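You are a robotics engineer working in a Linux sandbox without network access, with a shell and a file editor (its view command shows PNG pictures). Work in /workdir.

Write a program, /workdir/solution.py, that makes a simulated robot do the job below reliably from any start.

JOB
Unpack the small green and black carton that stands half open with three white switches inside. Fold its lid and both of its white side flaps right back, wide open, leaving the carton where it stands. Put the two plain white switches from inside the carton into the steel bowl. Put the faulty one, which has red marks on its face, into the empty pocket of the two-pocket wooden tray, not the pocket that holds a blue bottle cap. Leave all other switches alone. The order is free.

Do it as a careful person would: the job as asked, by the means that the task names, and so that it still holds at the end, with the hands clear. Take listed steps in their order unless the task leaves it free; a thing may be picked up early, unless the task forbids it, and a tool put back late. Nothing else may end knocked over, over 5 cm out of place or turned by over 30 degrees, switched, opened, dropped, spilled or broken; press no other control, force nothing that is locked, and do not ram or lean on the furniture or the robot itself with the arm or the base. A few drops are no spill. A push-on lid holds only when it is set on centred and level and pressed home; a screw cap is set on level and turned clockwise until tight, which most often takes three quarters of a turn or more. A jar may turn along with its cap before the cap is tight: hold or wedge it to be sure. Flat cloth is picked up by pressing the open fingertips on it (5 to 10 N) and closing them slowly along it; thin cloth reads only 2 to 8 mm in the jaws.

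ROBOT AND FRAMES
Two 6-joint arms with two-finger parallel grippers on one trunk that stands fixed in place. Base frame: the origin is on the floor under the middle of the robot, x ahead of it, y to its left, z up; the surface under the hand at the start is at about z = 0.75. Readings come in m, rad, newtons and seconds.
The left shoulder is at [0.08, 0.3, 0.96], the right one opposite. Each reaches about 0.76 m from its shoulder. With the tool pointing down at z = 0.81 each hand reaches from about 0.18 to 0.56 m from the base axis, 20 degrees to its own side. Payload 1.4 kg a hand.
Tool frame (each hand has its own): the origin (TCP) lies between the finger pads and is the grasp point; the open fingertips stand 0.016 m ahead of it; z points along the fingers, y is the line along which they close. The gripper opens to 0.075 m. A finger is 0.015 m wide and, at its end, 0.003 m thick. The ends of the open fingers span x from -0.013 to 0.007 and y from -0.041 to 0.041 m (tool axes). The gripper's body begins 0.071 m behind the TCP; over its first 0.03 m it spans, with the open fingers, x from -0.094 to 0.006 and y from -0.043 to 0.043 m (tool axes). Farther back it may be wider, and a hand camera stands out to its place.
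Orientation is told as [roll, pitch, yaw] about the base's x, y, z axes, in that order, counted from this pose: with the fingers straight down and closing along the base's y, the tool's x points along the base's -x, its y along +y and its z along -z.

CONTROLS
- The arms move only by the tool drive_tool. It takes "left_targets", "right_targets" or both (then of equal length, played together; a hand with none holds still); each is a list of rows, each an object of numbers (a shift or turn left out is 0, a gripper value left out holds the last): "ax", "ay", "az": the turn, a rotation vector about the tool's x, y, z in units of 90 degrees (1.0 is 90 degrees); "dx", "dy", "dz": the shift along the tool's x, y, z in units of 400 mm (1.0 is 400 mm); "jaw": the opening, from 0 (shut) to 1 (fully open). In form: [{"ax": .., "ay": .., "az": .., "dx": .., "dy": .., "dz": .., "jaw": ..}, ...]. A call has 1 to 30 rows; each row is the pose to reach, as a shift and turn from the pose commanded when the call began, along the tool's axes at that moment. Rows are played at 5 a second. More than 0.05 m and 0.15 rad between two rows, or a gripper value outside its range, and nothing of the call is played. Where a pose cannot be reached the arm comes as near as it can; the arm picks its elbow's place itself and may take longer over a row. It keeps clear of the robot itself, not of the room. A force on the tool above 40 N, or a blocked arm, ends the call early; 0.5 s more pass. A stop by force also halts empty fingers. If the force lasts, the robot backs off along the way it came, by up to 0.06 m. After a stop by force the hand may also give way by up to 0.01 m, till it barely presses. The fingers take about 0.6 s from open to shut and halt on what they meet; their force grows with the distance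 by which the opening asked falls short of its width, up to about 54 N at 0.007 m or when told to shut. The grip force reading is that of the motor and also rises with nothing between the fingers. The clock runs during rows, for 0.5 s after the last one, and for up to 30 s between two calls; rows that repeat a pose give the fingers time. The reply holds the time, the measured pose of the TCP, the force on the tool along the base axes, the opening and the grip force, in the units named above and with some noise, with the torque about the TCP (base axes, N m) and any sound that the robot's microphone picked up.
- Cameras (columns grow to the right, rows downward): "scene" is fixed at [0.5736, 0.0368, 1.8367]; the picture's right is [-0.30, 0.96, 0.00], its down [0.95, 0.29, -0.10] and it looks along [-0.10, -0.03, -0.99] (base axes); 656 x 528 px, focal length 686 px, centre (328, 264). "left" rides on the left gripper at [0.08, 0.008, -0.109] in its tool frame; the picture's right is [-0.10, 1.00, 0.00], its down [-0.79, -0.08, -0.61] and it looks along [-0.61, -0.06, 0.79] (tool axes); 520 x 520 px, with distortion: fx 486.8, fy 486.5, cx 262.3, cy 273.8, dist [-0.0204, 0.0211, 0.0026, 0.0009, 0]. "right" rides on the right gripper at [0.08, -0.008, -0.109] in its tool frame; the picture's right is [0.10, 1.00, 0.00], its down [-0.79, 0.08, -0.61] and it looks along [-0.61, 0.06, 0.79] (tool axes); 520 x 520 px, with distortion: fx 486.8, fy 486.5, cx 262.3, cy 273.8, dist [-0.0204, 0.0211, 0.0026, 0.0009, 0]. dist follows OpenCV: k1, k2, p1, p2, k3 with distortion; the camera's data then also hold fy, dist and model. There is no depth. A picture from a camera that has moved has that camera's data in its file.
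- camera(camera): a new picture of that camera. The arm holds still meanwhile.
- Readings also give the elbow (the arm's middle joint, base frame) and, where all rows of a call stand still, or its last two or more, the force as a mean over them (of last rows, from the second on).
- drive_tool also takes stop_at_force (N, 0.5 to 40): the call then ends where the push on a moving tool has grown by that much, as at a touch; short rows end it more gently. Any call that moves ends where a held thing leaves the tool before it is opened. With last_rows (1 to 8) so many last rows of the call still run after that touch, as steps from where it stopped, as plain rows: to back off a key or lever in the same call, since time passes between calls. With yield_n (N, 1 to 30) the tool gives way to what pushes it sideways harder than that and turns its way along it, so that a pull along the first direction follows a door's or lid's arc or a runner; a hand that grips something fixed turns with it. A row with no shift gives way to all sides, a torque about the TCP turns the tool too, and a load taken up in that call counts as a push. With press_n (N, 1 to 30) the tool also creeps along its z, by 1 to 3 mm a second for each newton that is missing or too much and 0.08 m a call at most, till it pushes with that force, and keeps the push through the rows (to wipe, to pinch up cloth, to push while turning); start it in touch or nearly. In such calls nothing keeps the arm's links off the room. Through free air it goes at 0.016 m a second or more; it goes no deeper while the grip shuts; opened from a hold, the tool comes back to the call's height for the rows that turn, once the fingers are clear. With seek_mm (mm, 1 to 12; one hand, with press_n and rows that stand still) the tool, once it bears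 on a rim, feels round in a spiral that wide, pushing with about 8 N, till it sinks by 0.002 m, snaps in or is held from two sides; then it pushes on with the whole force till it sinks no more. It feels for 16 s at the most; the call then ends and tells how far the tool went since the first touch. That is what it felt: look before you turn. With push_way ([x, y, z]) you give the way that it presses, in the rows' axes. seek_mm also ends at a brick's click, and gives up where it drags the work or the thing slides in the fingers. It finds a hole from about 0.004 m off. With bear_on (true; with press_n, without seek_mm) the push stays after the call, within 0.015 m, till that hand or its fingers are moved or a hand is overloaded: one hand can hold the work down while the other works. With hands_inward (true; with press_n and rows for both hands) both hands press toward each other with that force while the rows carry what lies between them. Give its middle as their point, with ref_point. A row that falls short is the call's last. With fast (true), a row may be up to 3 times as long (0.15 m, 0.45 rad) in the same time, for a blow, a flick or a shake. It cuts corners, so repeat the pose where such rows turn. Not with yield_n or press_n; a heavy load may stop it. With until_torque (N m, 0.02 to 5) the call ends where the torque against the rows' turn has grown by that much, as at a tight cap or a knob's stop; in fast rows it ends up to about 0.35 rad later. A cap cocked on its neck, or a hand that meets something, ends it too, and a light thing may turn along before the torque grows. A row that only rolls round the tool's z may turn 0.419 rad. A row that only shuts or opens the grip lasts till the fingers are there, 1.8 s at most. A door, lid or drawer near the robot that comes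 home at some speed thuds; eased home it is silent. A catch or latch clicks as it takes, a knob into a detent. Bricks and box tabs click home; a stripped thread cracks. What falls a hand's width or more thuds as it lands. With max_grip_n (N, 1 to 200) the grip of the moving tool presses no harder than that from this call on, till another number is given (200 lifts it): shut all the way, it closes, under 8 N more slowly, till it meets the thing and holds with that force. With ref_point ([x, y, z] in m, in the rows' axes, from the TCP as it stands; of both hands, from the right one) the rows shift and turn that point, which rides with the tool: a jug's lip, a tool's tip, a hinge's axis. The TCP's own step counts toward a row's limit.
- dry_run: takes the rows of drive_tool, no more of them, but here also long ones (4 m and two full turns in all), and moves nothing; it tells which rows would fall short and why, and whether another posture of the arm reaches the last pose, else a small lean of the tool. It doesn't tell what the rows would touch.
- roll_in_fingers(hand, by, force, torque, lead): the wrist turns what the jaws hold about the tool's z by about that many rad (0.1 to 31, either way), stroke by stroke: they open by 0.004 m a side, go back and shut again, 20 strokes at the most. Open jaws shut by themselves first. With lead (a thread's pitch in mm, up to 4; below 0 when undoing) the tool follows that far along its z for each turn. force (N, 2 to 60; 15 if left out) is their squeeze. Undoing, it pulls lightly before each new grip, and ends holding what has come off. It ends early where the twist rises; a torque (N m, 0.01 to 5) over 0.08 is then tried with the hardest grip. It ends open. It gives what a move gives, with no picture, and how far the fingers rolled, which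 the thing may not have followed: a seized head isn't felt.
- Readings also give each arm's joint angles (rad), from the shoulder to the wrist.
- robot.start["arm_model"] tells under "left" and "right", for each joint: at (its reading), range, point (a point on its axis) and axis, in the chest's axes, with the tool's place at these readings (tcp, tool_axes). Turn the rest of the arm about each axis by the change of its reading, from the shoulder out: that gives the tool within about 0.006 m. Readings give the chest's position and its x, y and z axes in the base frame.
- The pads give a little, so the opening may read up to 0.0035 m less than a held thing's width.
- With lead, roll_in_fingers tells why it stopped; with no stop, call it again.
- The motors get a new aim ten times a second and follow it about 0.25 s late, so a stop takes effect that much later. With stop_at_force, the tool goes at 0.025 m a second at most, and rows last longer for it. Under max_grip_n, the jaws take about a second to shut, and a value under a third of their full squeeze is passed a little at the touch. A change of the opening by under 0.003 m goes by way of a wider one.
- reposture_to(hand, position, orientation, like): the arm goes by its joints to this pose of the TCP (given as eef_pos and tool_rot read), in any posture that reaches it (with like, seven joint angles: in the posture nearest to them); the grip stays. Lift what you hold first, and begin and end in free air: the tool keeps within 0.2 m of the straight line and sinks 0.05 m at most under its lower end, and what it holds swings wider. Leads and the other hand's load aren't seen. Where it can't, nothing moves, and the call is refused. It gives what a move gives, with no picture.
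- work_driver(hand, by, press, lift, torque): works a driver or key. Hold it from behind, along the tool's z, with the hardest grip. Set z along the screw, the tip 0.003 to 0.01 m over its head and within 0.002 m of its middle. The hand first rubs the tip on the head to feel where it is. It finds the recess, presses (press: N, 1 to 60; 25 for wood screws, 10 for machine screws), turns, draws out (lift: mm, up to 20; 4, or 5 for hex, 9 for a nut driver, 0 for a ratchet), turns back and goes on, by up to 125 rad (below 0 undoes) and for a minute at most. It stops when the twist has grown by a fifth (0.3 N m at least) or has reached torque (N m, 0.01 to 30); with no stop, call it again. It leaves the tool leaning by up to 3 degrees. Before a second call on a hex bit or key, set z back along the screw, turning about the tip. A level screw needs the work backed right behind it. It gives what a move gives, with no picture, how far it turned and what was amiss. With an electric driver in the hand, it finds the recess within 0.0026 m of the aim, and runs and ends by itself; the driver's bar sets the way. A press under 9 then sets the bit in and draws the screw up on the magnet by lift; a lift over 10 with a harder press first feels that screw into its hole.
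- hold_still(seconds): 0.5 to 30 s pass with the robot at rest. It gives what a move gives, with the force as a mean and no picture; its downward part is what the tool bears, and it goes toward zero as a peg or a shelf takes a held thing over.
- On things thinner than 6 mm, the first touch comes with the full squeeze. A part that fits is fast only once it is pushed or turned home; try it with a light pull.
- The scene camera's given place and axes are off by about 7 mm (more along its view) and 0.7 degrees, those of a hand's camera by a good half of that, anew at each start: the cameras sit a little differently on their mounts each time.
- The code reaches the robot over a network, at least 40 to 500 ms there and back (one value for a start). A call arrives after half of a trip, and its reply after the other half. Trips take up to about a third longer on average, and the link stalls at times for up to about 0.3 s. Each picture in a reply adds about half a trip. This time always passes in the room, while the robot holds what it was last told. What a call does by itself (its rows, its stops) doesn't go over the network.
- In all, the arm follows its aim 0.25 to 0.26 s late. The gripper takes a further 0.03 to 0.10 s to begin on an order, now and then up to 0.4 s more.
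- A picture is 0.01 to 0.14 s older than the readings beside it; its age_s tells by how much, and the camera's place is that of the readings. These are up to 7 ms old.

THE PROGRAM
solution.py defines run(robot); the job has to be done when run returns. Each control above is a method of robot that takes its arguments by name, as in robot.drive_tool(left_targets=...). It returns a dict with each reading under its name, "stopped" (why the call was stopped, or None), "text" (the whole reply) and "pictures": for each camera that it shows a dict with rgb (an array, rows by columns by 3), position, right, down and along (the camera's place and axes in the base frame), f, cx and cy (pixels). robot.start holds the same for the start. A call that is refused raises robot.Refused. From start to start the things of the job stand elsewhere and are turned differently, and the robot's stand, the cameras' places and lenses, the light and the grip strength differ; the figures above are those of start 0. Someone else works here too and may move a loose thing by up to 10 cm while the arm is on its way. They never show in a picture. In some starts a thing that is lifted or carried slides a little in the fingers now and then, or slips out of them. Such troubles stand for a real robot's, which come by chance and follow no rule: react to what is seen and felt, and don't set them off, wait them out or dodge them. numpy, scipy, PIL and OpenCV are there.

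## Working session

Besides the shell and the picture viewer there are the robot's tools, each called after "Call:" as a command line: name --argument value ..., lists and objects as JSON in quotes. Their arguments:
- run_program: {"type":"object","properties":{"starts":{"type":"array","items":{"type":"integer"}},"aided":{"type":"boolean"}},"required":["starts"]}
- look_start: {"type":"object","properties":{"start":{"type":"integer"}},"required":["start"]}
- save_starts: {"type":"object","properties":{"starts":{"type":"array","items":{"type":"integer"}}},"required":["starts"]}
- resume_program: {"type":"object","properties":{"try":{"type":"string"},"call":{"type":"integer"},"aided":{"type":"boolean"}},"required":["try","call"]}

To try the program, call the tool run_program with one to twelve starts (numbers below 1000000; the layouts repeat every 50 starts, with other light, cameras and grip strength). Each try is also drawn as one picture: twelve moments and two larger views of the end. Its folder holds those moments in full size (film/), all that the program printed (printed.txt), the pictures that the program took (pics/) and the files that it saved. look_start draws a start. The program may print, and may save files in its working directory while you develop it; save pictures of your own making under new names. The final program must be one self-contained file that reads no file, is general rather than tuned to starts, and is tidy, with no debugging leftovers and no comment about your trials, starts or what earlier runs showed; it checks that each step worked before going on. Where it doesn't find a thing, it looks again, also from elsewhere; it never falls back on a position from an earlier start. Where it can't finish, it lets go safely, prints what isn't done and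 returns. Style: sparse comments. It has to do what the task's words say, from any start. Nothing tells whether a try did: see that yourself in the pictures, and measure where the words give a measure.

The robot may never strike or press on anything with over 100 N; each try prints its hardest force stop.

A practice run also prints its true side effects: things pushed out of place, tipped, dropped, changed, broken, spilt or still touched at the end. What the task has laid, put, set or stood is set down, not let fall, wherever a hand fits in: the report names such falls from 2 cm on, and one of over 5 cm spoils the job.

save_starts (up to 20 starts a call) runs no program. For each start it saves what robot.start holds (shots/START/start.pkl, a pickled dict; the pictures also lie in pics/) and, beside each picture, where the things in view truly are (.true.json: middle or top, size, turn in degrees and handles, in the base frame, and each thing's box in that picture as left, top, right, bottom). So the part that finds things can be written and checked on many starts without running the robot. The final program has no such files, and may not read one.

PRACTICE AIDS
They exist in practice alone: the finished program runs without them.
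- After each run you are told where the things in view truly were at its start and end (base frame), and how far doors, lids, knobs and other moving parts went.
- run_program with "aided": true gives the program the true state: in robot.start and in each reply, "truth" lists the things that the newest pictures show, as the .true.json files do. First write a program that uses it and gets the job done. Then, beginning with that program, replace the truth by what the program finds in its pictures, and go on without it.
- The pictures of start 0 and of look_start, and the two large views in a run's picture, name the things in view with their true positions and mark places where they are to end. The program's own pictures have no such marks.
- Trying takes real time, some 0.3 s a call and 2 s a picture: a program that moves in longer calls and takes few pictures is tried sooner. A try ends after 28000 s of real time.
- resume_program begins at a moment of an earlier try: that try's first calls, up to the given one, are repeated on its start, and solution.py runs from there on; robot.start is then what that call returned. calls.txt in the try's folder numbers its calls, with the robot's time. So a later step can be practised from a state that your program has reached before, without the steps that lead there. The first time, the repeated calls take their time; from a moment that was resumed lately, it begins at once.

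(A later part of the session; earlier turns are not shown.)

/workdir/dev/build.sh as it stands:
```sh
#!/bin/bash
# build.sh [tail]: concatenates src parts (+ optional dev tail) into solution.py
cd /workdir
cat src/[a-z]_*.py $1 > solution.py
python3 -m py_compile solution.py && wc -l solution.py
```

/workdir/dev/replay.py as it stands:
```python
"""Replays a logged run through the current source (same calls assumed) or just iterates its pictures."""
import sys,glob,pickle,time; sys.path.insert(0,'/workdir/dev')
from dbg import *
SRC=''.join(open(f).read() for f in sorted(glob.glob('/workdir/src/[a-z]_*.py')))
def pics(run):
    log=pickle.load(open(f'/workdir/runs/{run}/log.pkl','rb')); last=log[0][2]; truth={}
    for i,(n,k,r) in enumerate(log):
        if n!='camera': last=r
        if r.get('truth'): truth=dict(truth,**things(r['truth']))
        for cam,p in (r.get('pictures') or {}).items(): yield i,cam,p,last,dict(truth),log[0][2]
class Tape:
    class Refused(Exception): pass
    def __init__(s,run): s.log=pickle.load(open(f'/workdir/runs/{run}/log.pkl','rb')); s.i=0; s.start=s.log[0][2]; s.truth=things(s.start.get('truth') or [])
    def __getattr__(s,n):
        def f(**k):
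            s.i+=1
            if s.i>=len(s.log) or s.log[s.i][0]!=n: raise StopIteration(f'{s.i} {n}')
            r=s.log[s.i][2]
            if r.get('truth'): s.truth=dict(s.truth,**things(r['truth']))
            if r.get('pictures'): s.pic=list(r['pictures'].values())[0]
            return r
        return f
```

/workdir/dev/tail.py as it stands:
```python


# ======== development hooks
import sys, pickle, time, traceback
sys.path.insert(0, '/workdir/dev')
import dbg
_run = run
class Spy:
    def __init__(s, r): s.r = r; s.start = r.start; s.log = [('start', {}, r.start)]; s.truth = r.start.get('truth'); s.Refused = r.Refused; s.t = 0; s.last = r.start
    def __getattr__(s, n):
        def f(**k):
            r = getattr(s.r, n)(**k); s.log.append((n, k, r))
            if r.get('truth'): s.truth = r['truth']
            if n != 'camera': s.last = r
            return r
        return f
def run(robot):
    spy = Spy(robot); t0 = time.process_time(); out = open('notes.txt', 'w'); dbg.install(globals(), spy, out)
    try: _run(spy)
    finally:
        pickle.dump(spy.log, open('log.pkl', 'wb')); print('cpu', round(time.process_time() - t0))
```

Call:
run_program --starts '[258,271]'

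```text
start 258: the program ran to its end; ended at 295 s after 124 calls; force stops 0; side effects: none; picture: runs/021_start258/film.png
truly, at the start (base frame, m): small pale green carton lid middle [0.683, -0.02, 0.885], turned to 86.1 degrees (shut 0.0, open 170.0); small pale green carton left flap middle [0.634, 0.065, 0.842], turned to 64.9 degrees (shut 0.0, open 175.0); small pale green carton right flap middle [0.634, -0.105, 0.842], turned to 64.9 degrees (shut 0.0, open 175.0); red-crossed returned switch middle [0.627, -0.02, 0.76], turned 180.0 degrees; divided wooden tray near part top [0.631, -0.28, 0.755], turned -180.0 degrees; piano switch middle [0.627, 0.03, 0.76], turned 180.0 degrees; steel bowl middle [0.779, 0.209, 0.773], turned 59.0 degrees; piano switch middle [0.627, -0.07, 0.76], turned 180.0 degrees; plastic cup middle [0.507, 0.21, 0.788], turned -180.0 degrees; blue bottle cap middle [0.539, -0.28, 0.763], turned -180.0 degrees; divided wooden tray middle [0.587, -0.28, 0.777], turned -180.0 degrees; kitchen scale middle [0.567, 0.44, 0.759], turned 180.0 degrees; kitchen scale tare button middle [0.512, 0.526, 0.769], slid to -0.0 (shut 0.0, open 0.002); yellow duster middle [0.625, -0.454, 0.757], its own corners [[0.731, -0.378, 0.751], [0.51, -0.36, 0.753], [0.519, -0.536, 0.751], [0.703, -0.554, 0.751]], 67% lying open; piano switch rocker middle [0.627, -0.07, 0.771], turned to 0.0 degrees (shut 0.0, open 10.0); piano switch rocker middle [0.627, 0.03, 0.771], turned to 0.0 degrees (shut 0.0, open 10.0)
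truly, at the end (base frame, m): small pale green carton lid middle [0.758, -0.02, 0.83], turned to 169.0 degrees (shut 0.0, open 170.0); small pale green carton left flap middle [0.634, 0.111, 0.816], turned to 173.5 degrees (shut 0.0, open 175.0); small pale green carton right flap middle [0.634, -0.151, 0.817], turned to 172.4 degrees (shut 0.0, open 175.0); red-crossed returned switch middle [0.635, -0.279, 0.763], turned -176.0 degrees; divided wooden tray near part top [0.631, -0.28, 0.755], turned 180.0 degrees; piano switch middle [0.776, 0.23, 0.765], turned 168.0 degrees; steel bowl middle [0.775, 0.212, 0.773], turned 56.0 degrees; piano switch middle [0.778, 0.2, 0.767], turned 179.0 degrees; kitchen scale tare button middle [0.512, 0.526, 0.769], slid to -0.0 (shut 0.0, open 0.002); plastic cup middle [0.507, 0.21, 0.788], turned -180.0 degrees; blue bottle cap middle [0.539, -0.28, 0.763], turned 180.0 degrees; kitchen scale middle [0.567, 0.44, 0.759], turned 180.0 degrees; divided wooden tray middle [0.587, -0.28, 0.777], turned 180.0 degrees; yellow duster middle [0.625, -0.454, 0.757], its own corners [[0.731, -0.378, 0.751], [0.51, -0.36, 0.753], [0.519, -0.536, 0.751], [0.703, -0.554, 0.751]], 67% lying open; piano switch rocker middle [0.635, -0.279, 0.774], turned to 0.0 degrees (shut 0.0, open 10.0)
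truly, parts that move: small pale green carton lid turns from 0 (shut) to 170 (open) degrees: 86.1 at the start, 86.1 to 169 on the way, 169 at the end; small pale green carton left flap turns from 0 (shut) to 175 (open) degrees: 64.9 at the start, 64.9 to 173.5 on the way, 173.5 at the end; small pale green carton right flap turns from 0 (shut) to 175 (open) degrees: 64.9 at the start, 64.9 to 172.4 on the way, 172.4 at the end; kitchen scale tare button slides from 0 (shut) to 2 (open) mm: -0 at the start, -0 to -0 on the way, -0 at the end; piano switch rocker turns from 0 (shut) to 10 (open) degrees: 0 at the start, 0 to 0 on the way, 0 at the end; piano switch rocker turns from 0 (shut) to 10 (open) degrees: 0 at the start, 0 to 0 on the way, 0 at the end; piano switch rocker turns from 0 (shut) to 10 (open) degrees: 0 at the start, 0 to 0 on the way, 0 at the end; piano switch rocker turns from 0 (shut) to 10 (open) degrees: 0 at the start, 0 to 0 on the way, 0 at the end
Done.

start 271: the program ran to its end; ended at 293 s after 124 calls; force stops 0; side effects: none; picture: runs/021_start271/film.png
truly, at the start (base frame, m): small pale green carton lid middle [0.566, 0.03, 0.885], turned to 86.1 degrees (shut 0.0, open 170.0); small pale green carton left flap middle [0.517, 0.115, 0.842], turned to 64.9 degrees (shut 0.0, open 175.0); small pale green carton right flap middle [0.517, -0.055, 0.842], turned to 64.9 degrees (shut 0.0, open 175.0); red-crossed returned switch middle [0.51, 0.03, 0.76], turned 180.0 degrees; divided wooden tray near part top [0.514, -0.23, 0.755], turned -180.0 degrees; piano switch middle [0.51, 0.08, 0.76], turned 180.0 degrees; steel bowl middle [0.517, 0.229, 0.773], turned -165.0 degrees; piano switch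 middle [0.51, -0.02, 0.76], turned 180.0 degrees; plastic cup middle [0.39, 0.26, 0.788], turned -180.0 degrees; blue bottle cap middle [0.422, -0.23, 0.763], turned -180.0 degrees; divided wooden tray middle [0.47, -0.23, 0.777], turned -180.0 degrees; kitchen scale middle [0.45, 0.49, 0.759], turned -180.0 degrees; yellow duster middle [0.575, -0.454, 0.757], its own corners [[0.681, -0.378, 0.751], [0.46, -0.36, 0.753], [0.469, -0.536, 0.751], [0.653, -0.554, 0.751]], 67% lying open; piano switch rocker middle [0.51, 0.08, 0.771], turned to 0.0 degrees (shut 0.0, open 10.0); kitchen scale tare button middle [0.395, 0.576, 0.769], slid to -0.0 (shut 0.0, open 0.002); piano switch rocker middle [0.51, 0.03, 0.771], turned to 0.0 degrees (shut 0.0, open 10.0)
truly, at the end (base frame, m): small pale green carton lid middle [0.641, 0.03, 0.829], turned to 170.0 degrees (shut 0.0, open 170.0); small pale green carton left flap middle [0.517, 0.161, 0.816], turned to 175.0 degrees (shut 0.0, open 175.0); small pale green carton right flap middle [0.517, -0.101, 0.817], turned to 173.3 degrees (shut 0.0, open 175.0); red-crossed returned switch middle [0.515, -0.232, 0.763], turned -172.0 degrees; divided wooden tray near part top [0.514, -0.23, 0.755], turned -180.0 degrees; piano switch middle [0.529, 0.244, 0.767], turned 155.0 degrees; steel bowl middle [0.517, 0.229, 0.773], turned -165.0 degrees; piano switch middle [0.499, 0.222, 0.765], turned 127.0 degrees; plastic cup middle [0.39, 0.26, 0.788], turned -180.0 degrees; kitchen scale middle [0.45, 0.49, 0.759], turned -180.0 degrees; kitchen scale tare button middle [0.395, 0.576, 0.769], slid to -0.0 (shut 0.0, open 0.002); blue bottle cap middle [0.422, -0.23, 0.763], turned -180.0 degrees; divided wooden tray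 middle [0.47, -0.23, 0.777], turned -180.0 degrees; piano switch rocker middle [0.499, 0.222, 0.776], turned to 0.0 degrees (shut 0.0, open 10.0); piano switch rocker middle [0.515, -0.232, 0.774], turned to 0.0 degrees (shut 0.0, open 10.0); piano switch rocker middle [0.53, 0.244, 0.777], turned to 0.0 degrees (shut 0.0, open 10.0)
truly, parts that move: small pale green carton lid turns from 0 (shut) to 170 (open) degrees: 86.1 at the start, 86.1 to 170 on the way, 170 at the end; small pale green carton left flap turns from 0 (shut) to 175 (open) degrees: 64.9 at the start, 64.9 to 175 on the way, 175 at the end; small pale green carton right flap turns from 0 (shut) to 175 (open) degrees: 64.9 at the start, 64.9 to 173.3 on the way, 173.3 at the end; piano switch rocker turns from 0 (shut) to 10 (open) degrees: 0 at the start, 0 to 0 on the way, 0 at the end; kitchen scale tare button slides from 0 (shut) to 2 (open) mm: -0 at the start, -0 to -0 on the way, -0 at the end; piano switch rocker turns from 0 (shut) to 10 (open) degrees: 0 at the start, 0 to 0 on the way, 0 at the end; piano switch rocker turns from 0 (shut) to 10 (open) degrees: 0 at the start, 0 to 0 on the way, 0 at the end; piano switch rocker turns from 0 (shut) to 10 (open) degrees: 0 at the start, 0 to 0 on the way, 0 at the end
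Done.
```

View /workdir/runs/021_start258/film.png

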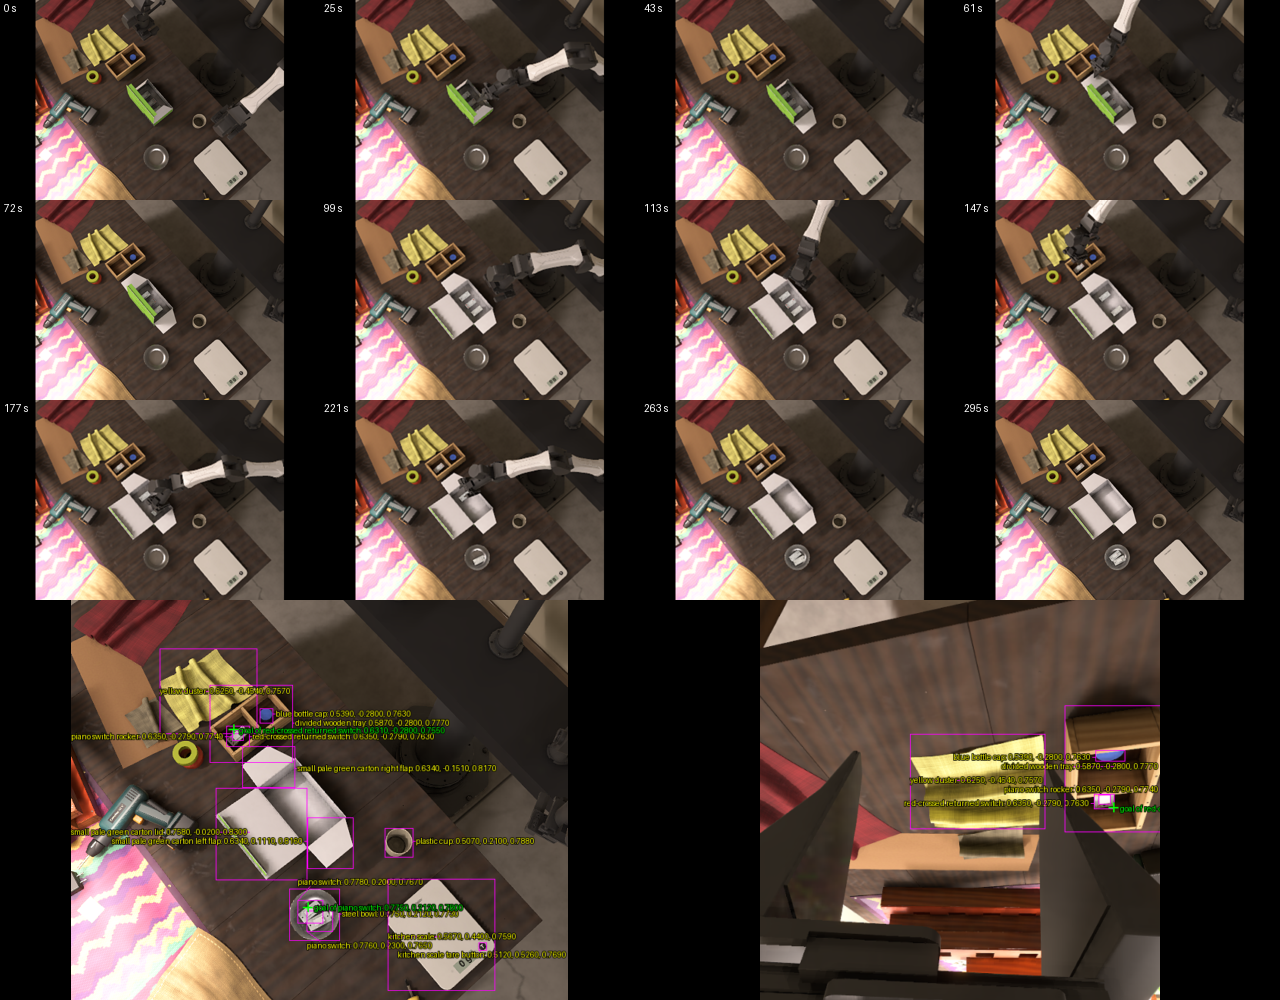

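```bash
cd /workdir; cp solution.py dev/clean_021.py; cat dev/tail_drop.py; cat dev/events.py; dev/build.sh dev/tail.py
```

```text
exec(open('/workdir/dev/tail.py').read())
import random
class Dropper(Spy):
    """Opens the jaws for a moment somewhere along a carry."""
    def __init__(s, r): super().__init__(r); s.rng = random.Random(int(abs(r.start['left_eef_pos'][0]*1e4+r.start['right_eef_pos'][1]*1e7))); s.job = None; s.left = DROPS; s.wait = None
    def drive_tool(s, **k):
        key = list(k)[0]; rows = k[key]; arm = getattr(s.job, key.split('_')[0])
        if arm in s.job.holds and arm.width > .01 and s.left:
            if s.wait is None: s.wait = s.rng.randint(4, 38)
            if s.wait < len(rows):
                i = s.wait; w = min((arm.width + .016) / .075, 1)
                rows = rows[:i] + [dict(r, jaw=w) for r in (rows[i:] + rows[-1:] * 3)[:3]] + rows[i + 3:]
                k[key] = rows[:29] if len(rows) > 30 else rows; s.left -= 1; s.wait = None; print('drop hook')
                r = Spy.__getattr__(s, 'drive_tool')(**k)
                if rows[-1]['jaw'] or len(rows) - i < 7: r = Spy.__getattr__(s, 'drive_tool')(**{key: [dict(jaw=0.0)] * 3})
                return r
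            s.wait -= len(rows)
        return Spy.__getattr__(s, 'drive_tool')(**k)
def run(robot):
    spy = Dropper(robot); t0 = time.process_time(); out = open('notes.txt', 'w'); dbg.install(globals(), spy, out)
    try: spy.job = JobClass(spy); spy.job.run()
    finally: pickle.dump(spy.log, open('log.pkl', 'wb')); print('cpu', round(time.process_time() - t0))
DROPS = 2; JobClass = Job
import sys; sys.path.insert(0,'dev')
from replay import *
for run in sys.argv[1:]:
    run=run.replace('runs/',''); log=pickle.load(open(f'runs/{run}/log.pkl','rb')); prev={}; last=log[0][2]
    for i,(n,k,r) in enumerate(log):
        if n!='camera': last=r
        if r.get('sound') or 'thud' in r.get('text',''): print(run,i,'SOUND',r.get('sound'),r['text'][-150:])
        if not r.get('truth'): continue
        cur={}
        for t in r['truth']:
            if t['name'] in('steel bowl','plastic cup','divided wooden tray','piano switch','red-crossed returned switch','small pale green carton'): cur.setdefault(t['name'],[]).append(t)
        for name,ts in cur.items():
            for t in ts:
                c=np.array(t['centre']); old=prev.get(name,[])
                d=min([np.linalg.norm(c-o) for o in old] or [0])
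                held=min(np.linalg.norm(c-last[a+'_eef_pos']) if last[a+'_grip_width']<.036 else 9 for a in('left','right'))<.04
                if d>.003 and not held: print(run,i,name[:5],t['centre'],t.get('yaw'),t.get('tilt'),f'd {d*1e3:.0f}')
            prev[name]=[np.array(t['centre']) for t in ts]+(prev.get(name,[]) if name=='piano switch' else [])
1508 solution.py
```

Call:
run_program --starts '[258,273]' --aided true

```text
start 258: the program ran to its end; ended at 308 s after 128 calls; force stops 0; side effects: none; picture: runs/022_start258/film.png
truly, at the start (base frame, m): small pale green carton lid middle [0.683, -0.02, 0.885], turned to 86.1 degrees (shut 0.0, open 170.0); small pale green carton left flap middle [0.634, 0.065, 0.842], turned to 64.9 degrees (shut 0.0, open 175.0); small pale green carton right flap middle [0.634, -0.105, 0.842], turned to 64.9 degrees (shut 0.0, open 175.0); red-crossed returned switch middle [0.627, -0.02, 0.76], turned 180.0 degrees; divided wooden tray near part top [0.631, -0.28, 0.755], turned -180.0 degrees; piano switch middle [0.627, 0.03, 0.76], turned 180.0 degrees; steel bowl middle [0.779, 0.209, 0.773], turned 59.0 degrees; piano switch middle [0.627, -0.07, 0.76], turned 180.0 degrees; plastic cup middle [0.507, 0.21, 0.788], turned -180.0 degrees; blue bottle cap middle [0.539, -0.28, 0.763], turned -180.0 degrees; divided wooden tray middle [0.587, -0.28, 0.777], turned -180.0 degrees; kitchen scale middle [0.567, 0.44, 0.759], turned 180.0 degrees; kitchen scale tare button middle [0.512, 0.526, 0.769], slid to -0.0 (shut 0.0, open 0.002); yellow duster middle [0.625, -0.454, 0.757], its own corners [[0.731, -0.378, 0.751], [0.51, -0.36, 0.753], [0.519, -0.536, 0.751], [0.703,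 -0.554, 0.751]], 67% lying open; piano switch rocker middle [0.627, -0.07, 0.771], turned to 0.0 degrees (shut 0.0, open 10.0); piano switch rocker middle [0.627, 0.03, 0.771], turned to 0.0 degrees (shut 0.0, open 10.0)
truly, at the end (base frame, m): small pale green carton lid middle [0.758, -0.02, 0.829], turned to 170.0 degrees (shut 0.0, open 170.0); small pale green carton left flap middle [0.635, 0.111, 0.816], turned to 173.9 degrees (shut 0.0, open 175.0); small pale green carton right flap middle [0.634, -0.151, 0.816], turned to 175.0 degrees (shut 0.0, open 175.0); red-crossed returned switch middle [0.631, -0.282, 0.763], turned 179.0 degrees; divided wooden tray near part top [0.631, -0.28, 0.755], turned 180.0 degrees; piano switch middle [0.773, 0.195, 0.765], turned 156.0 degrees; steel bowl middle [0.777, 0.211, 0.773], turned 59.0 degrees; piano switch middle [0.774, 0.227, 0.771], turned 163.0 degrees; kitchen scale tare button middle [0.512, 0.526, 0.769], slid to -0.0 (shut 0.0, open 0.002); plastic cup middle [0.507, 0.21, 0.788], turned -180.0 degrees; blue bottle cap middle [0.539, -0.28, 0.763], turned 180.0 degrees; kitchen scale middle [0.567, 0.44, 0.759], turned 180.0 degrees; divided wooden tray middle [0.587, -0.28, 0.777], turned 180.0 degrees; yellow duster middle [0.625, -0.454, 0.757], its own corners [[0.731, -0.378, 0.751], [0.51, -0.36, 0.753], [0.519, -0.536, 0.751], [0.703, -0.554, 0.751]], 67% lying open; piano switch rocker middle [0.631, -0.282, 0.774], turned to 0.0 degrees (shut 0.0, open 10.0)
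truly, parts that move: small pale green carton lid turns from 0 (shut) to 170 (open) degrees: 86.1 at the start, 86.1 to 170 on the way, 170 at the end; small pale green carton left flap turns from 0 (shut) to 175 (open) degrees: 64.9 at the start, 64.9 to 173.9 on the way, 173.9 at the end; small pale green carton right flap turns from 0 (shut) to 175 (open) degrees: 64.9 at the start, 64.9 to 175 on the way, 175 at the end; kitchen scale tare button slides from 0 (shut) to 2 (open) mm: -0 at the start, -0 to -0 on the way, -0 at the end; piano switch rocker turns from 0 (shut) to 10 (open) degrees: 0 at the start, 0 to 0 on the way, 0 at the end; piano switch rocker turns from 0 (shut) to 10 (open) degrees: 0 at the start, 0 to 0 on the way, 0 at the end; piano switch rocker turns from 0 (shut) to 10 (open) degrees: 0 at the start, 0 to 0 on the way, 0 at the end; piano switch rocker turns from 0 (shut) to 10 (open) degrees: 0 at the start, 0 to 0 on the way, 0 at the end
Looking again: can't see the switch in the bowl
Done.
cpu 63

start 273: the program ran to its end; ended at 311 s after 126 calls; force stops 0; side effects: none; picture: runs/022_start273/film.png
truly, at the start (base frame, m): small pale green carton lid middle [0.671, -0.02, 0.885], turned to 86.1 degrees (shut 0.0, open 170.0); small pale green carton left flap middle [0.622, 0.065, 0.842], turned to 64.9 degrees (shut 0.0, open 175.0); small pale green carton right flap middle [0.622, -0.105, 0.842], turned to 64.9 degrees (shut 0.0, open 175.0); red-crossed returned switch middle [0.615, -0.02, 0.76], turned 180.0 degrees; divided wooden tray near part top [0.619, -0.28, 0.755], turned -180.0 degrees; piano switch middle [0.615, 0.03, 0.76], turned 180.0 degrees; steel bowl middle [0.752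, 0.178, 0.773], turned 113.0 degrees; piano switch middle [0.615, -0.07, 0.76], turned 180.0 degrees; plastic cup middle [0.495, 0.21, 0.788], turned -180.0 degrees; blue bottle cap middle [0.527, -0.28, 0.763], turned -180.0 degrees; divided wooden tray middle [0.575, -0.28, 0.777], turned -180.0 degrees; kitchen scale middle [0.555, 0.44, 0.759], turned 180.0 degrees; yellow duster middle [0.625, -0.454, 0.757], its own corners [[0.731, -0.378, 0.751], [0.51, -0.36, 0.753], [0.519, -0.536, 0.751], [0.703, -0.554, 0.751]], 67% lying open; piano switch rocker middle [0.615, -0.07, 0.771], turned to 0.0 degrees (shut 0.0, open 10.0); piano switch rocker middle [0.615, 0.03, 0.771], turned to 0.0 degrees (shut 0.0, open 10.0); piano switch rocker middle [0.615, -0.02, 0.771], turned to 0.0 degrees (shut 0.0, open 10.0)
truly, at the end (base frame, m): small pale green carton lid middle [0.746, -0.02, 0.83], turned to 169.6 degrees (shut 0.0, open 170.0); small pale green carton left flap middle [0.622, 0.111, 0.817], turned to 172.4 degrees (shut 0.0, open 175.0); small pale green carton right flap middle [0.622, -0.151, 0.816], turned to 175.0 degrees (shut 0.0, open 175.0); red-crossed returned switch middle [0.619, -0.278, 0.763], turned -179.0 degrees; divided wooden tray near part top [0.619, -0.28, 0.755], turned -180.0 degrees; piano switch middle [0.747, 0.16, 0.765], turned 164.0 degrees; steel bowl middle [0.751, 0.179, 0.773], turned 112.0 degrees; piano switch middle [0.745, 0.188, 0.765], turned 163.0 degrees; blue bottle cap middle [0.527, -0.28, 0.763], turned -180.0 degrees; plastic cup middle [0.495, 0.21, 0.788], turned -180.0 degrees; kitchen scale middle [0.555, 0.44, 0.759], turned 180.0 degrees; divided wooden tray middle [0.575, -0.28, 0.777], turned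 -180.0 degrees; piano switch rocker middle [0.619, -0.278, 0.774], turned to 0.0 degrees (shut 0.0, open 10.0); yellow duster middle [0.625, -0.454, 0.757], its own corners [[0.731, -0.378, 0.751], [0.51, -0.36, 0.753], [0.519, -0.536, 0.751], [0.703, -0.554, 0.751]], 67% lying open
truly, parts that move: small pale green carton lid turns from 0 (shut) to 170 (open) degrees: 86.1 at the start, 86.1 to 169.6 on the way, 169.6 at the end; small pale green carton left flap turns from 0 (shut) to 175 (open) degrees: 64.9 at the start, 64.9 to 172.4 on the way, 172.4 at the end; small pale green carton right flap turns from 0 (shut) to 175 (open) degrees: 64.9 at the start, 64.9 to 175 on the way, 175 at the end; piano switch rocker turns from 0 (shut) to 10 (open) degrees: 0 at the start, 0 to 0 on the way, 0 at the end; piano switch rocker turns from 0 (shut) to 10 (open) degrees: 0 at the start, 0 to 0 on the way, 0 at the end; piano switch rocker turns from 0 (shut) to 10 (open) degrees: 0 at the start, 0 to 0 on the way, 0 at the end; amber battery catch turns from 0 (shut) to 12 (open) degrees: -0 at the start, -0 to -0 on the way, -0 at the end; piano switch rocker turns from 0 (shut) to 10 (open) degrees: 0 at the start, 0 to 0 on the way, 0 at the end
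Done.
cpu 46
```

```bash
cd /workdir && python3 dev/events.py 022_start258 022_start273; grep -E "bowl|at |>>>|close|switches" runs/022_start258/notes.txt | tail -42 | cut -c1-230; grep -E "at place" runs/022_start273/notes.txt | cut -c1-230
```

```text
[41 t112] close 0.61 0.3 moved [-0.6, 0.5, 0.0] -0.1 [0.0, 0.0] red 0
[43 t114] close 0.0 0.0 moved [-23.8, -13.9, 0.0] 0.0 [0.0, 0.0] red 0
[45 t116] close 0.0 0.0 moved [-28.6, -13.6, 0.0] 0.0 [0.0, 0.0] red 0
[47 t120] at switch right cost 5.6 gap 7.0 tilt 44 elbow 30 miss [-2.3, -1.0, -0.9] F [-4.9, -3.7, 0.9] w 0.0446 
[57 t137] at place right cost 0.9 gap 8.0 tilt 34 elbow 48 miss [1.6, -0.5, -1.1] F [-7.4, -0.2, 1.0] w 0.0257 ([-5.6, 9.7, 0.0], [-0.3, -0.2], 'fall', 3.2)
[61 t145] close 0.88 0.81 moved [0.4, -2.0, -0.0] 0.2 [0.4, 0.2] red 0.353
[63 t150] track bowl [(0.97, 1.0, [-0.2, 25.6], 0.0)]
[63 t150] switches [(0.99, 1.0, [627.3, 56.8, 760.5], [177.7, 0.0]), (0.92, 1.0, [627.5, -42.4, 760.5], [-0.3, 0.0])] [('red', [0.631, -0.282, 0.763], 179.0, 0), ('pia', [0.628, 0.03, 0.76], 180.0, 0), ('pia', [0.627, -0.07, 0.76]
[65 t158] close 0.88 0.79 moved [-0.3, 0.4, 0.0] 2.1 [0.0, 0.0] red 0.009
[67 t162] close 0.94 0.1 moved [-0.6, -0.7, 0.0] 0.4 [0.0, 0.0] red 0
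[69 t165] close 0.0 0.0 moved [-27.3, -10.3, 0.0] 0.0 [0.0, 0.0] red 0
[71 t168] close 0.0 0.01 moved [-34.8, -9.6, 0.0] 0.0 [0.0, 0.0] red 0
[73 t171] at switch left cost 2.7 gap 6.8 tilt 47 elbow 34 miss [-0.5, 0.3, -1.9] F [-1.9, 1.8, 1.4] w 0.044 
[77 t179] align left bowl sc 0.80 n 50 |z| 3.0 moved [-0.6, 2.9] ang [0.0] true [0.0]
[79 t183] align left bowl sc 0.92 n 48 |z| 0.7 moved [0.1, 0.6] ang [0.0] true [0.0]
[81 t186] align left bowl sc 0.81 n 117 |z| 3.3 moved [-2.0, -1.5] ang [0.0] true [0.0]
[83 t189] align left bowl sc 0.87 n 31 |z| 0.9 moved [0.1, -0.6] ang [0.0] true [0.0]
[83 t189] at place left cost 8.2 gap 7.6 tilt 60 elbow 27 miss [-0.7, -1.5, -1.9] F [-4.2, 1.7, 0.5] w 0.026 ([1.3, -12.2, -8.6], [-12.4, -18.1], 'fall', 14.5)
[87 t198] align left bowl sc 0.90 n 55 |z| 1.3 moved [-0.9, 0.8] ang [0.0] true [0.0]
[87 t198] close 0.68 0.91 moved [11.5, 1.2, 0.2] -19.6 [-0.0, -0.4] red 0.008
[89 t204] track bowl [(1.0, 1.0, [-0.4, 25.6], 0.0)]
[89 t204] switches [(0.93, 1.0, [627.6, -42.5, 760.5], [-0.4, 0.0])] [('red', [0.631, -0.282, 0.763], 179.0, 0), ('pia', [0.775, 0.193, 0.765], 156.0, 0), ('pia', [0.627, -0.07, 0.76], 180.0, 0)]
[91 t212] close 0.67 0.73 moved [-1.6, 1.1, 0.6] -0.8 [2.3, -0.6] red 0.014
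[93 t217] close 0.0 0.06 moved [10.8, 8.9, 0.0] 0.0 [2.3, -0.6] red 0
[95 t220] close 0.0 0.0 moved [-26.1, -5.5, 0.0] 0.0 [2.3, -0.6] red 0
[97 t222] close 0.0 0.01 moved [-35.3, -1.6, 0.0] 0.0 [2.3, -0.6] red 0
[99 t225] at switch left cost 11.0 gap 6.5 tilt 50 elbow 26 miss [0.5, 0.9, 0.1] F [-1.7, 1.5, 0.6] w 0.0438 
[103 t234] align left bowl sc 1.00 n 50 |z| 2.5 moved [-1.3, 2.3] ang [0.0] true [0.0]
[105 t239] align left bowl sc 0.97 n 34 |z| 1.6 moved [0.6, 1.5] ang [0.0] true [0.0]
[107 t242] align left bowl sc 0.91 n 87 |z| 2.4 moved [-1.4, -2.2] ang [0.0] true [0.0]
[109 t244] at place left cost 8.5 gap 6.7 tilt 61 elbow 29 miss [-1.3, -0.3, -3.7] F [-18.2, 2.8, 3.4] w 0.0256 ([-9.5, -10.5, 9.5], [-13.7, 18.3], 'fall', 15.3)
[113 t254] align left bowl sc 0.95 n 61 |z| 1.1 moved [-1.2, 0.8] ang [0.0] true [0.0]
[113 t254] close NONE
[113 t254] >>> Looking again: can't see the switch in the bowl
[115 t259] track bowl [(1.0, 1.0, [0.1, 25.4], 0.0)]
[115 t259] switches [(0.31, 0.93, [584.9, -26.0, 760.5], [-0.2, 0.0]), (0.25, 1.0, [644.8, -24.0, 760.5], [75.9, 0.0]), (0.24, 1.0, [640.4, 58.4, 760.5], [105.6, 0.0]), (0.22, 1.0, [639.0, 33.0, 760.5], [89.6, 0.0])] [('red', [0.6
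[116 t259] switches [(0.7, 1.0, [773.6, 249.7, 762.0], [163.5, 80.0]), (0.57, 0.68, [751.3, 195.7, 761.5], [150.0, 180.0]), (0.89, 0.68, [635.9, -304.1, 758.5], [-0.0, 0.0]), (0.53, 0.95, [584.4, -250.4, 762.0], [89.6, 80.0]), (0.
[117 t259] track bowl [(1.0, 1.0, [0.1, 25.3], 0.0)]
[121 t287] track bowl [(1.0, 1.0, [-0.0, 25.3], 0.0)]
[125 t297] track bowl [(1.0, 1.0, [0.1, 25.3], 0.0)]
[128 t308] >>> Done.
[128 t308] >>> cpu 63
[57 t146] at place right cost 0.1 gap 8.0 tilt 32 elbow 63 miss [2.3, -0.9, -0.9] F [-4.7, 0.0, 1.0] w 0.0261 ([-2.0, 3.3, 0.4], [-0.2, 0.0], 'fall', 1.3)
[83 t203] at place left cost 5.7 gap 7.5 tilt 58 elbow 30 miss [0.5, -1.6, -1.4] F [-9.1, 2.2, 1.4] w 0.0257 ([6.9, -11.7, -10.2], [-5.7, -18.8], 'fall', 12.2)
[109 t262] at place left cost 4.8 gap 7.4 tilt 59 elbow 33 miss [1.1, 0.5, -2.6] F [-8.5, 0.6, 1.4] w 0.0256 ([-2.3, -8.5, 0.5], [-13.3, 15.2], 'fall', 12.9)
```

Call:
save_starts --starts '[5000,5001,5002,5003,5004,5005,5006,5007,5008,5009,5010,5011,5012,5013,5014,5015,5016,5017,5018,5019]'

```text
shots/5000: start.pkl, pics/000_scene.true.json, pics/000_right.true.json, pics/000_left.true.json
shots/5001: start.pkl, pics/000_scene.true.json, pics/000_right.true.json, pics/000_left.true.json
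shots/5002: start.pkl, pics/000_scene.true.json, pics/000_right.true.json, pics/000_left.true.json
shots/5003: start.pkl, pics/000_scene.true.json, pics/000_right.true.json, pics/000_left.true.json
shots/5004: start.pkl, pics/000_scene.true.json, pics/000_right.true.json, pics/000_left.true.json
shots/5005: start.pkl, pics/000_scene.true.json, pics/000_right.true.json, pics/000_left.true.json
shots/5006: start.pkl, pics/000_scene.true.json, pics/000_right.true.json, pics/000_left.true.json
shots/5007: start.pkl, pics/000_scene.true.json, pics/000_right.true.json, pics/000_left.true.json
shots/5008: start.pkl, pics/000_scene.true.json, pics/000_right.true.json, pics/000_left.true.json
shots/5009: start.pkl, pics/000_scene.true.json, pics/000_right.true.json, pics/000_left.true.json
shots/5010: start.pkl, pics/000_scene.true.json, pics/000_right.true.json, pics/000_left.true.json
shots/5011: start.pkl, pics/000_scene.true.json, pics/000_right.true.json, pics/000_left.true.json
shots/5012: start.pkl, pics/000_scene.true.json, pics/000_right.true.json, pics/000_left.true.json
shots/5013: start.pkl, pics/000_scene.true.json, pics/000_right.true.json, pics/000_left.true.json
shots/5014: start.pkl, pics/000_scene.true.json, pics/000_right.true.json, pics/000_left.true.json
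shots/5015: start.pkl, pics/000_scene.true.json, pics/000_right.true.json, pics/000_left.true.json
shots/5016: start.pkl, pics/000_scene.true.json, pics/000_right.true.json, pics/000_left.true.json
shots/5017: start.pkl, pics/000_scene.true.json, pics/000_right.true.json, pics/000_left.true.json
shots/5018: start.pkl, pics/000_scene.true.json, pics/000_right.true.json, pics/000_left.true.json
shots/5019: start.pkl, pics/000_scene.true.json, pics/000_right.true.json, pics/000_left.true.json
```

```bash
cd /workdir && ls dev; ls shots | wc -l; head -40 dev/t5.py dev/t7.py 2>/dev/null | cut -c1-220
```

```text
__pycache__
build.sh
bundle.py
clean_021.py
collect.py
dbg.py
ed.py
events.py
final.sh
kin.py
lib.py
mont.py
replay.py
slides.py
src_v1
src_v2
src_v3
src_v4
strays.py
summ.py
t1.py
t10.py
t11.py
t12.py
t13.py
t14.py
t15.py
t16.py
t17.py
t18.py
t19.py
t2.py
t3.py
t4.py
t5.py
t6.py
t7.py
t7b.py
t8.py
t9.py
tail.py
tail_collect.py
tail_drop.py
tail_fric.py
vis.py
viz.py
70
==> dev/t5.py <==
import sys,time,glob; sys.path.insert(0,'dev')
from dbg import *
for f in sorted(glob.glob('src/[abc]_*.py')): exec(open(f).read())
for s in map(int,sys.argv[1:]):
    d,T=shot(s); V=View(d['pictures']['scene']); o=f'{s:2}'
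    for k,fn in (('carton',find_carton),('tray',find_tray),('bowl',find_bowl),('cup',find_cup)):
        t0=time.time(); f=fn(V,None)
        if f is None: o+=f' | {k} none'; continue
        e=f.x-T[k]; e[2]=(e[2]+np.pi)%(2*np.pi)-np.pi
        o+=f' | {k} {f.score:.2f} {(e[:2]*1e3).round().astype(int)} {np.degrees(e[2:]).round().astype(int) if k in("carton","tray") else ""} {time.time()-t0:.0f}s'
    print(o,flush=True)

==> dev/t7.py <==
import sys; sys.path.insert(0,'dev')
from replay import *
exec(SRC)
def variant(floor,bottom,dz,dx):
    def m(s):
        edges = outline(rect(0.0936, 0.0505, 0.0542), 1) + outline(rect(0.086, 0.043, 0.0542), -1)
        if floor: edges += outline(rect(0.0856, 0.043, 0.0056), -1)
        if bottom: edges += outline(rect(0.093, 0.05, 0.0), 1)
        for x in (-0.0038, 0.0038): edges += line((x+dx, -0.043, dz), (x+dx, 0.043, dz), (-x, 0, 0))
        F=walls(0.09,0.047,0.054)+ walls(0, 0.043, dz)[:1]
        return placed(*frame(s), edges,F)
    return m
V=[]
for run in sorted(glob.glob('runs/01[235]_*')):
    P=[(p,T) for i,cam,p,last,T,st in pics(run[5:]) if cam=='scene']
    t=P[1][1]['tray'].copy(); t[2]=0; V.append((View(P[1][0]),t))
for args in ((1,0,.047,0),(1,1,.047,0),(0,1,.047,0),(1,1,.054,0),(0,1,.054,0),(1,1,.054,-.002),(1,1,.047,-.002),(1,1,.047,-.004),(1,1,.054,.002)):
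    m=variant(*args); F=[search(v,m,[t],.02,SIGMA['tray'])[0] for v,t in V]
    n=len(m(V[0][1])[0]); print(args,np.round(np.percentile([f.score for f in F],[0,10,50,100]),2),'per edge',np.round([np.mean(np.concatenate([f.marks.hit[f.marks.which==k] for f in F])) for k in range(n)],1))
```

Call:
save_starts --starts '[5020,5021,5022,5023,5024,5025,5026,5027,5028,5029,5030,5031,5032,5033,5034,5035,5036,5037,5038,5039]'

```text
shots/5020: start.pkl, pics/000_scene.true.json, pics/000_right.true.json, pics/000_left.true.json
shots/5021: start.pkl, pics/000_scene.true.json, pics/000_right.true.json, pics/000_left.true.json
shots/5022: start.pkl, pics/000_scene.true.json, pics/000_right.true.json, pics/000_left.true.json
shots/5023: start.pkl, pics/000_scene.true.json, pics/000_right.true.json, pics/000_left.true.json
shots/5024: start.pkl, pics/000_scene.true.json, pics/000_right.true.json, pics/000_left.true.json
shots/5025: start.pkl, pics/000_scene.true.json, pics/000_right.true.json, pics/000_left.true.json
shots/5026: start.pkl, pics/000_scene.true.json, pics/000_right.true.json, pics/000_left.true.json
shots/5027: start.pkl, pics/000_scene.true.json, pics/000_right.true.json, pics/000_left.true.json
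shots/5028: start.pkl, pics/000_scene.true.json, pics/000_right.true.json, pics/000_left.true.json
shots/5029: start.pkl, pics/000_scene.true.json, pics/000_right.true.json, pics/000_left.true.json
shots/5030: start.pkl, pics/000_scene.true.json, pics/000_right.true.json, pics/000_left.true.json
shots/5031: start.pkl, pics/000_scene.true.json, pics/000_right.true.json, pics/000_left.true.json
shots/5032: start.pkl, pics/000_scene.true.json, pics/000_right.true.json, pics/000_left.true.json
shots/5033: start.pkl, pics/000_scene.true.json, pics/000_right.true.json, pics/000_left.true.json
shots/5034: start.pkl, pics/000_scene.true.json, pics/000_right.true.json, pics/000_left.true.json
shots/5035: start.pkl, pics/000_scene.true.json, pics/000_right.true.json, pics/000_left.true.json
shots/5036: start.pkl, pics/000_scene.true.json, pics/000_right.true.json, pics/000_left.true.json
shots/5037: start.pkl, pics/000_scene.true.json, pics/000_right.true.json, pics/000_left.true.json
shots/5038: start.pkl, pics/000_scene.true.json, pics/000_right.true.json, pics/000_left.true.json
shots/5039: start.pkl, pics/000_scene.true.json, pics/000_right.true.json, pics/000_left.true.json
```

Call:
save_starts --starts '[5040,5041,5042,5043,5044,5045,5046,5047,5048,5049,5050,5051,5052,5053,5054,5055,5056,5057,5058,5059]'

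```text
shots/5040: start.pkl, pics/000_scene.true.json, pics/000_right.true.json, pics/000_left.true.json
shots/5041: start.pkl, pics/000_scene.true.json, pics/000_right.true.json, pics/000_left.true.json
shots/5042: start.pkl, pics/000_scene.true.json, pics/000_right.true.json, pics/000_left.true.json
shots/5043: start.pkl, pics/000_scene.true.json, pics/000_right.true.json, pics/000_left.true.json
shots/5044: start.pkl, pics/000_scene.true.json, pics/000_right.true.json, pics/000_left.true.json
shots/5045: start.pkl, pics/000_scene.true.json, pics/000_right.true.json, pics/000_left.true.json
shots/5046: start.pkl, pics/000_scene.true.json, pics/000_right.true.json, pics/000_left.true.json
shots/5047: start.pkl, pics/000_scene.true.json, pics/000_right.true.json, pics/000_left.true.json
shots/5048: start.pkl, pics/000_scene.true.json, pics/000_right.true.json, pics/000_left.true.json
shots/5049: start.pkl, pics/000_scene.true.json, pics/000_right.true.json, pics/000_left.true.json
shots/5050: start.pkl, pics/000_scene.true.json, pics/000_right.true.json, pics/000_left.true.json
shots/5051: start.pkl, pics/000_scene.true.json, pics/000_right.true.json, pics/000_left.true.json
shots/5052: start.pkl, pics/000_scene.true.json, pics/000_right.true.json, pics/000_left.true.json
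shots/5053: start.pkl, pics/000_scene.true.json, pics/000_right.true.json, pics/000_left.true.json
shots/5054: start.pkl, pics/000_scene.true.json, pics/000_right.true.json, pics/000_left.true.json
shots/5055: start.pkl, pics/000_scene.true.json, pics/000_right.true.json, pics/000_left.true.json
shots/5056: start.pkl, pics/000_scene.true.json, pics/000_right.true.json, pics/000_left.true.json
shots/5057: start.pkl, pics/000_scene.true.json, pics/000_right.true.json, pics/000_left.true.json
shots/5058: start.pkl, pics/000_scene.true.json, pics/000_right.true.json, pics/000_left.true.json
shots/5059: start.pkl, pics/000_scene.true.json, pics/000_right.true.json, pics/000_left.true.json
```

Call:
save_starts --starts '[5060,5061,5062,5063,5064,5065,5066,5067,5068,5069,5070,5071,5072,5073,5074,5075,5076,5077,5078,5079]'

```text
shots/5060: start.pkl, pics/000_scene.true.json, pics/000_right.true.json, pics/000_left.true.json
shots/5061: start.pkl, pics/000_scene.true.json, pics/000_right.true.json, pics/000_left.true.json
shots/5062: start.pkl, pics/000_scene.true.json, pics/000_right.true.json, pics/000_left.true.json
shots/5063: start.pkl, pics/000_scene.true.json, pics/000_right.true.json, pics/000_left.true.json
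shots/5064: start.pkl, pics/000_scene.true.json, pics/000_right.true.json, pics/000_left.true.json
shots/5065: start.pkl, pics/000_scene.true.json, pics/000_right.true.json, pics/000_left.true.json
shots/5066: start.pkl, pics/000_scene.true.json, pics/000_right.true.json, pics/000_left.true.json
shots/5067: start.pkl, pics/000_scene.true.json, pics/000_right.true.json, pics/000_left.true.json
shots/5068: start.pkl, pics/000_scene.true.json, pics/000_right.true.json, pics/000_left.true.json
shots/5069: start.pkl, pics/000_scene.true.json, pics/000_right.true.json, pics/000_left.true.json
shots/5070: start.pkl, pics/000_scene.true.json, pics/000_right.true.json, pics/000_left.true.json
shots/5071: start.pkl, pics/000_scene.true.json, pics/000_right.true.json, pics/000_left.true.json
shots/5072: start.pkl, pics/000_scene.true.json, pics/000_right.true.json, pics/000_left.true.json
shots/5073: start.pkl, pics/000_scene.true.json, pics/000_right.true.json, pics/000_left.true.json
shots/5074: start.pkl, pics/000_scene.true.json, pics/000_right.true.json, pics/000_left.true.json
shots/5075: start.pkl, pics/000_scene.true.json, pics/000_right.true.json, pics/000_left.true.json
shots/5076: start.pkl, pics/000_scene.true.json, pics/000_right.true.json, pics/000_left.true.json
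shots/5077: start.pkl, pics/000_scene.true.json, pics/000_right.true.json, pics/000_left.true.json
shots/5078: start.pkl, pics/000_scene.true.json, pics/000_right.true.json, pics/000_left.true.json
shots/5079: start.pkl, pics/000_scene.true.json, pics/000_right.true.json, pics/000_left.true.json
```

Call:
save_starts --starts '[5080,5081,5082,5083,5084,5085,5086,5087,5088,5089,5090,5091,5092,5093,5094,5095,5096,5097,5098,5099]'

```text
shots/5080: start.pkl, pics/000_scene.true.json, pics/000_right.true.json, pics/000_left.true.json
shots/5081: start.pkl, pics/000_scene.true.json, pics/000_right.true.json, pics/000_left.true.json
shots/5082: start.pkl, pics/000_scene.true.json, pics/000_right.true.json, pics/000_left.true.json
shots/5083: start.pkl, pics/000_scene.true.json, pics/000_right.true.json, pics/000_left.true.json
shots/5084: start.pkl, pics/000_scene.true.json, pics/000_right.true.json, pics/000_left.true.json
shots/5085: start.pkl, pics/000_scene.true.json, pics/000_right.true.json, pics/000_left.true.json
shots/5086: start.pkl, pics/000_scene.true.json, pics/000_right.true.json, pics/000_left.true.json
shots/5087: start.pkl, pics/000_scene.true.json, pics/000_right.true.json, pics/000_left.true.json
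shots/5088: start.pkl, pics/000_scene.true.json, pics/000_right.true.json, pics/000_left.true.json
shots/5089: start.pkl, pics/000_scene.true.json, pics/000_right.true.json, pics/000_left.true.json
shots/5090: start.pkl, pics/000_scene.true.json, pics/000_right.true.json, pics/000_left.true.json
shots/5091: start.pkl, pics/000_scene.true.json, pics/000_right.true.json, pics/000_left.true.json
shots/5092: start.pkl, pics/000_scene.true.json, pics/000_right.true.json, pics/000_left.true.json
shots/5093: start.pkl, pics/000_scene.true.json, pics/000_right.true.json, pics/000_left.true.json
shots/5094: start.pkl, pics/000_scene.true.json, pics/000_right.true.json, pics/000_left.true.json
shots/5095: start.pkl, pics/000_scene.true.json, pics/000_right.true.json, pics/000_left.true.json
shots/5096: start.pkl, pics/000_scene.true.json, pics/000_right.true.json, pics/000_left.true.json
shots/5097: start.pkl, pics/000_scene.true.json, pics/000_right.true.json, pics/000_left.true.json
shots/5098: start.pkl, pics/000_scene.true.json, pics/000_right.true.json, pics/000_left.true.json
shots/5099: start.pkl, pics/000_scene.true.json, pics/000_right.true.json, pics/000_left.true.json
```

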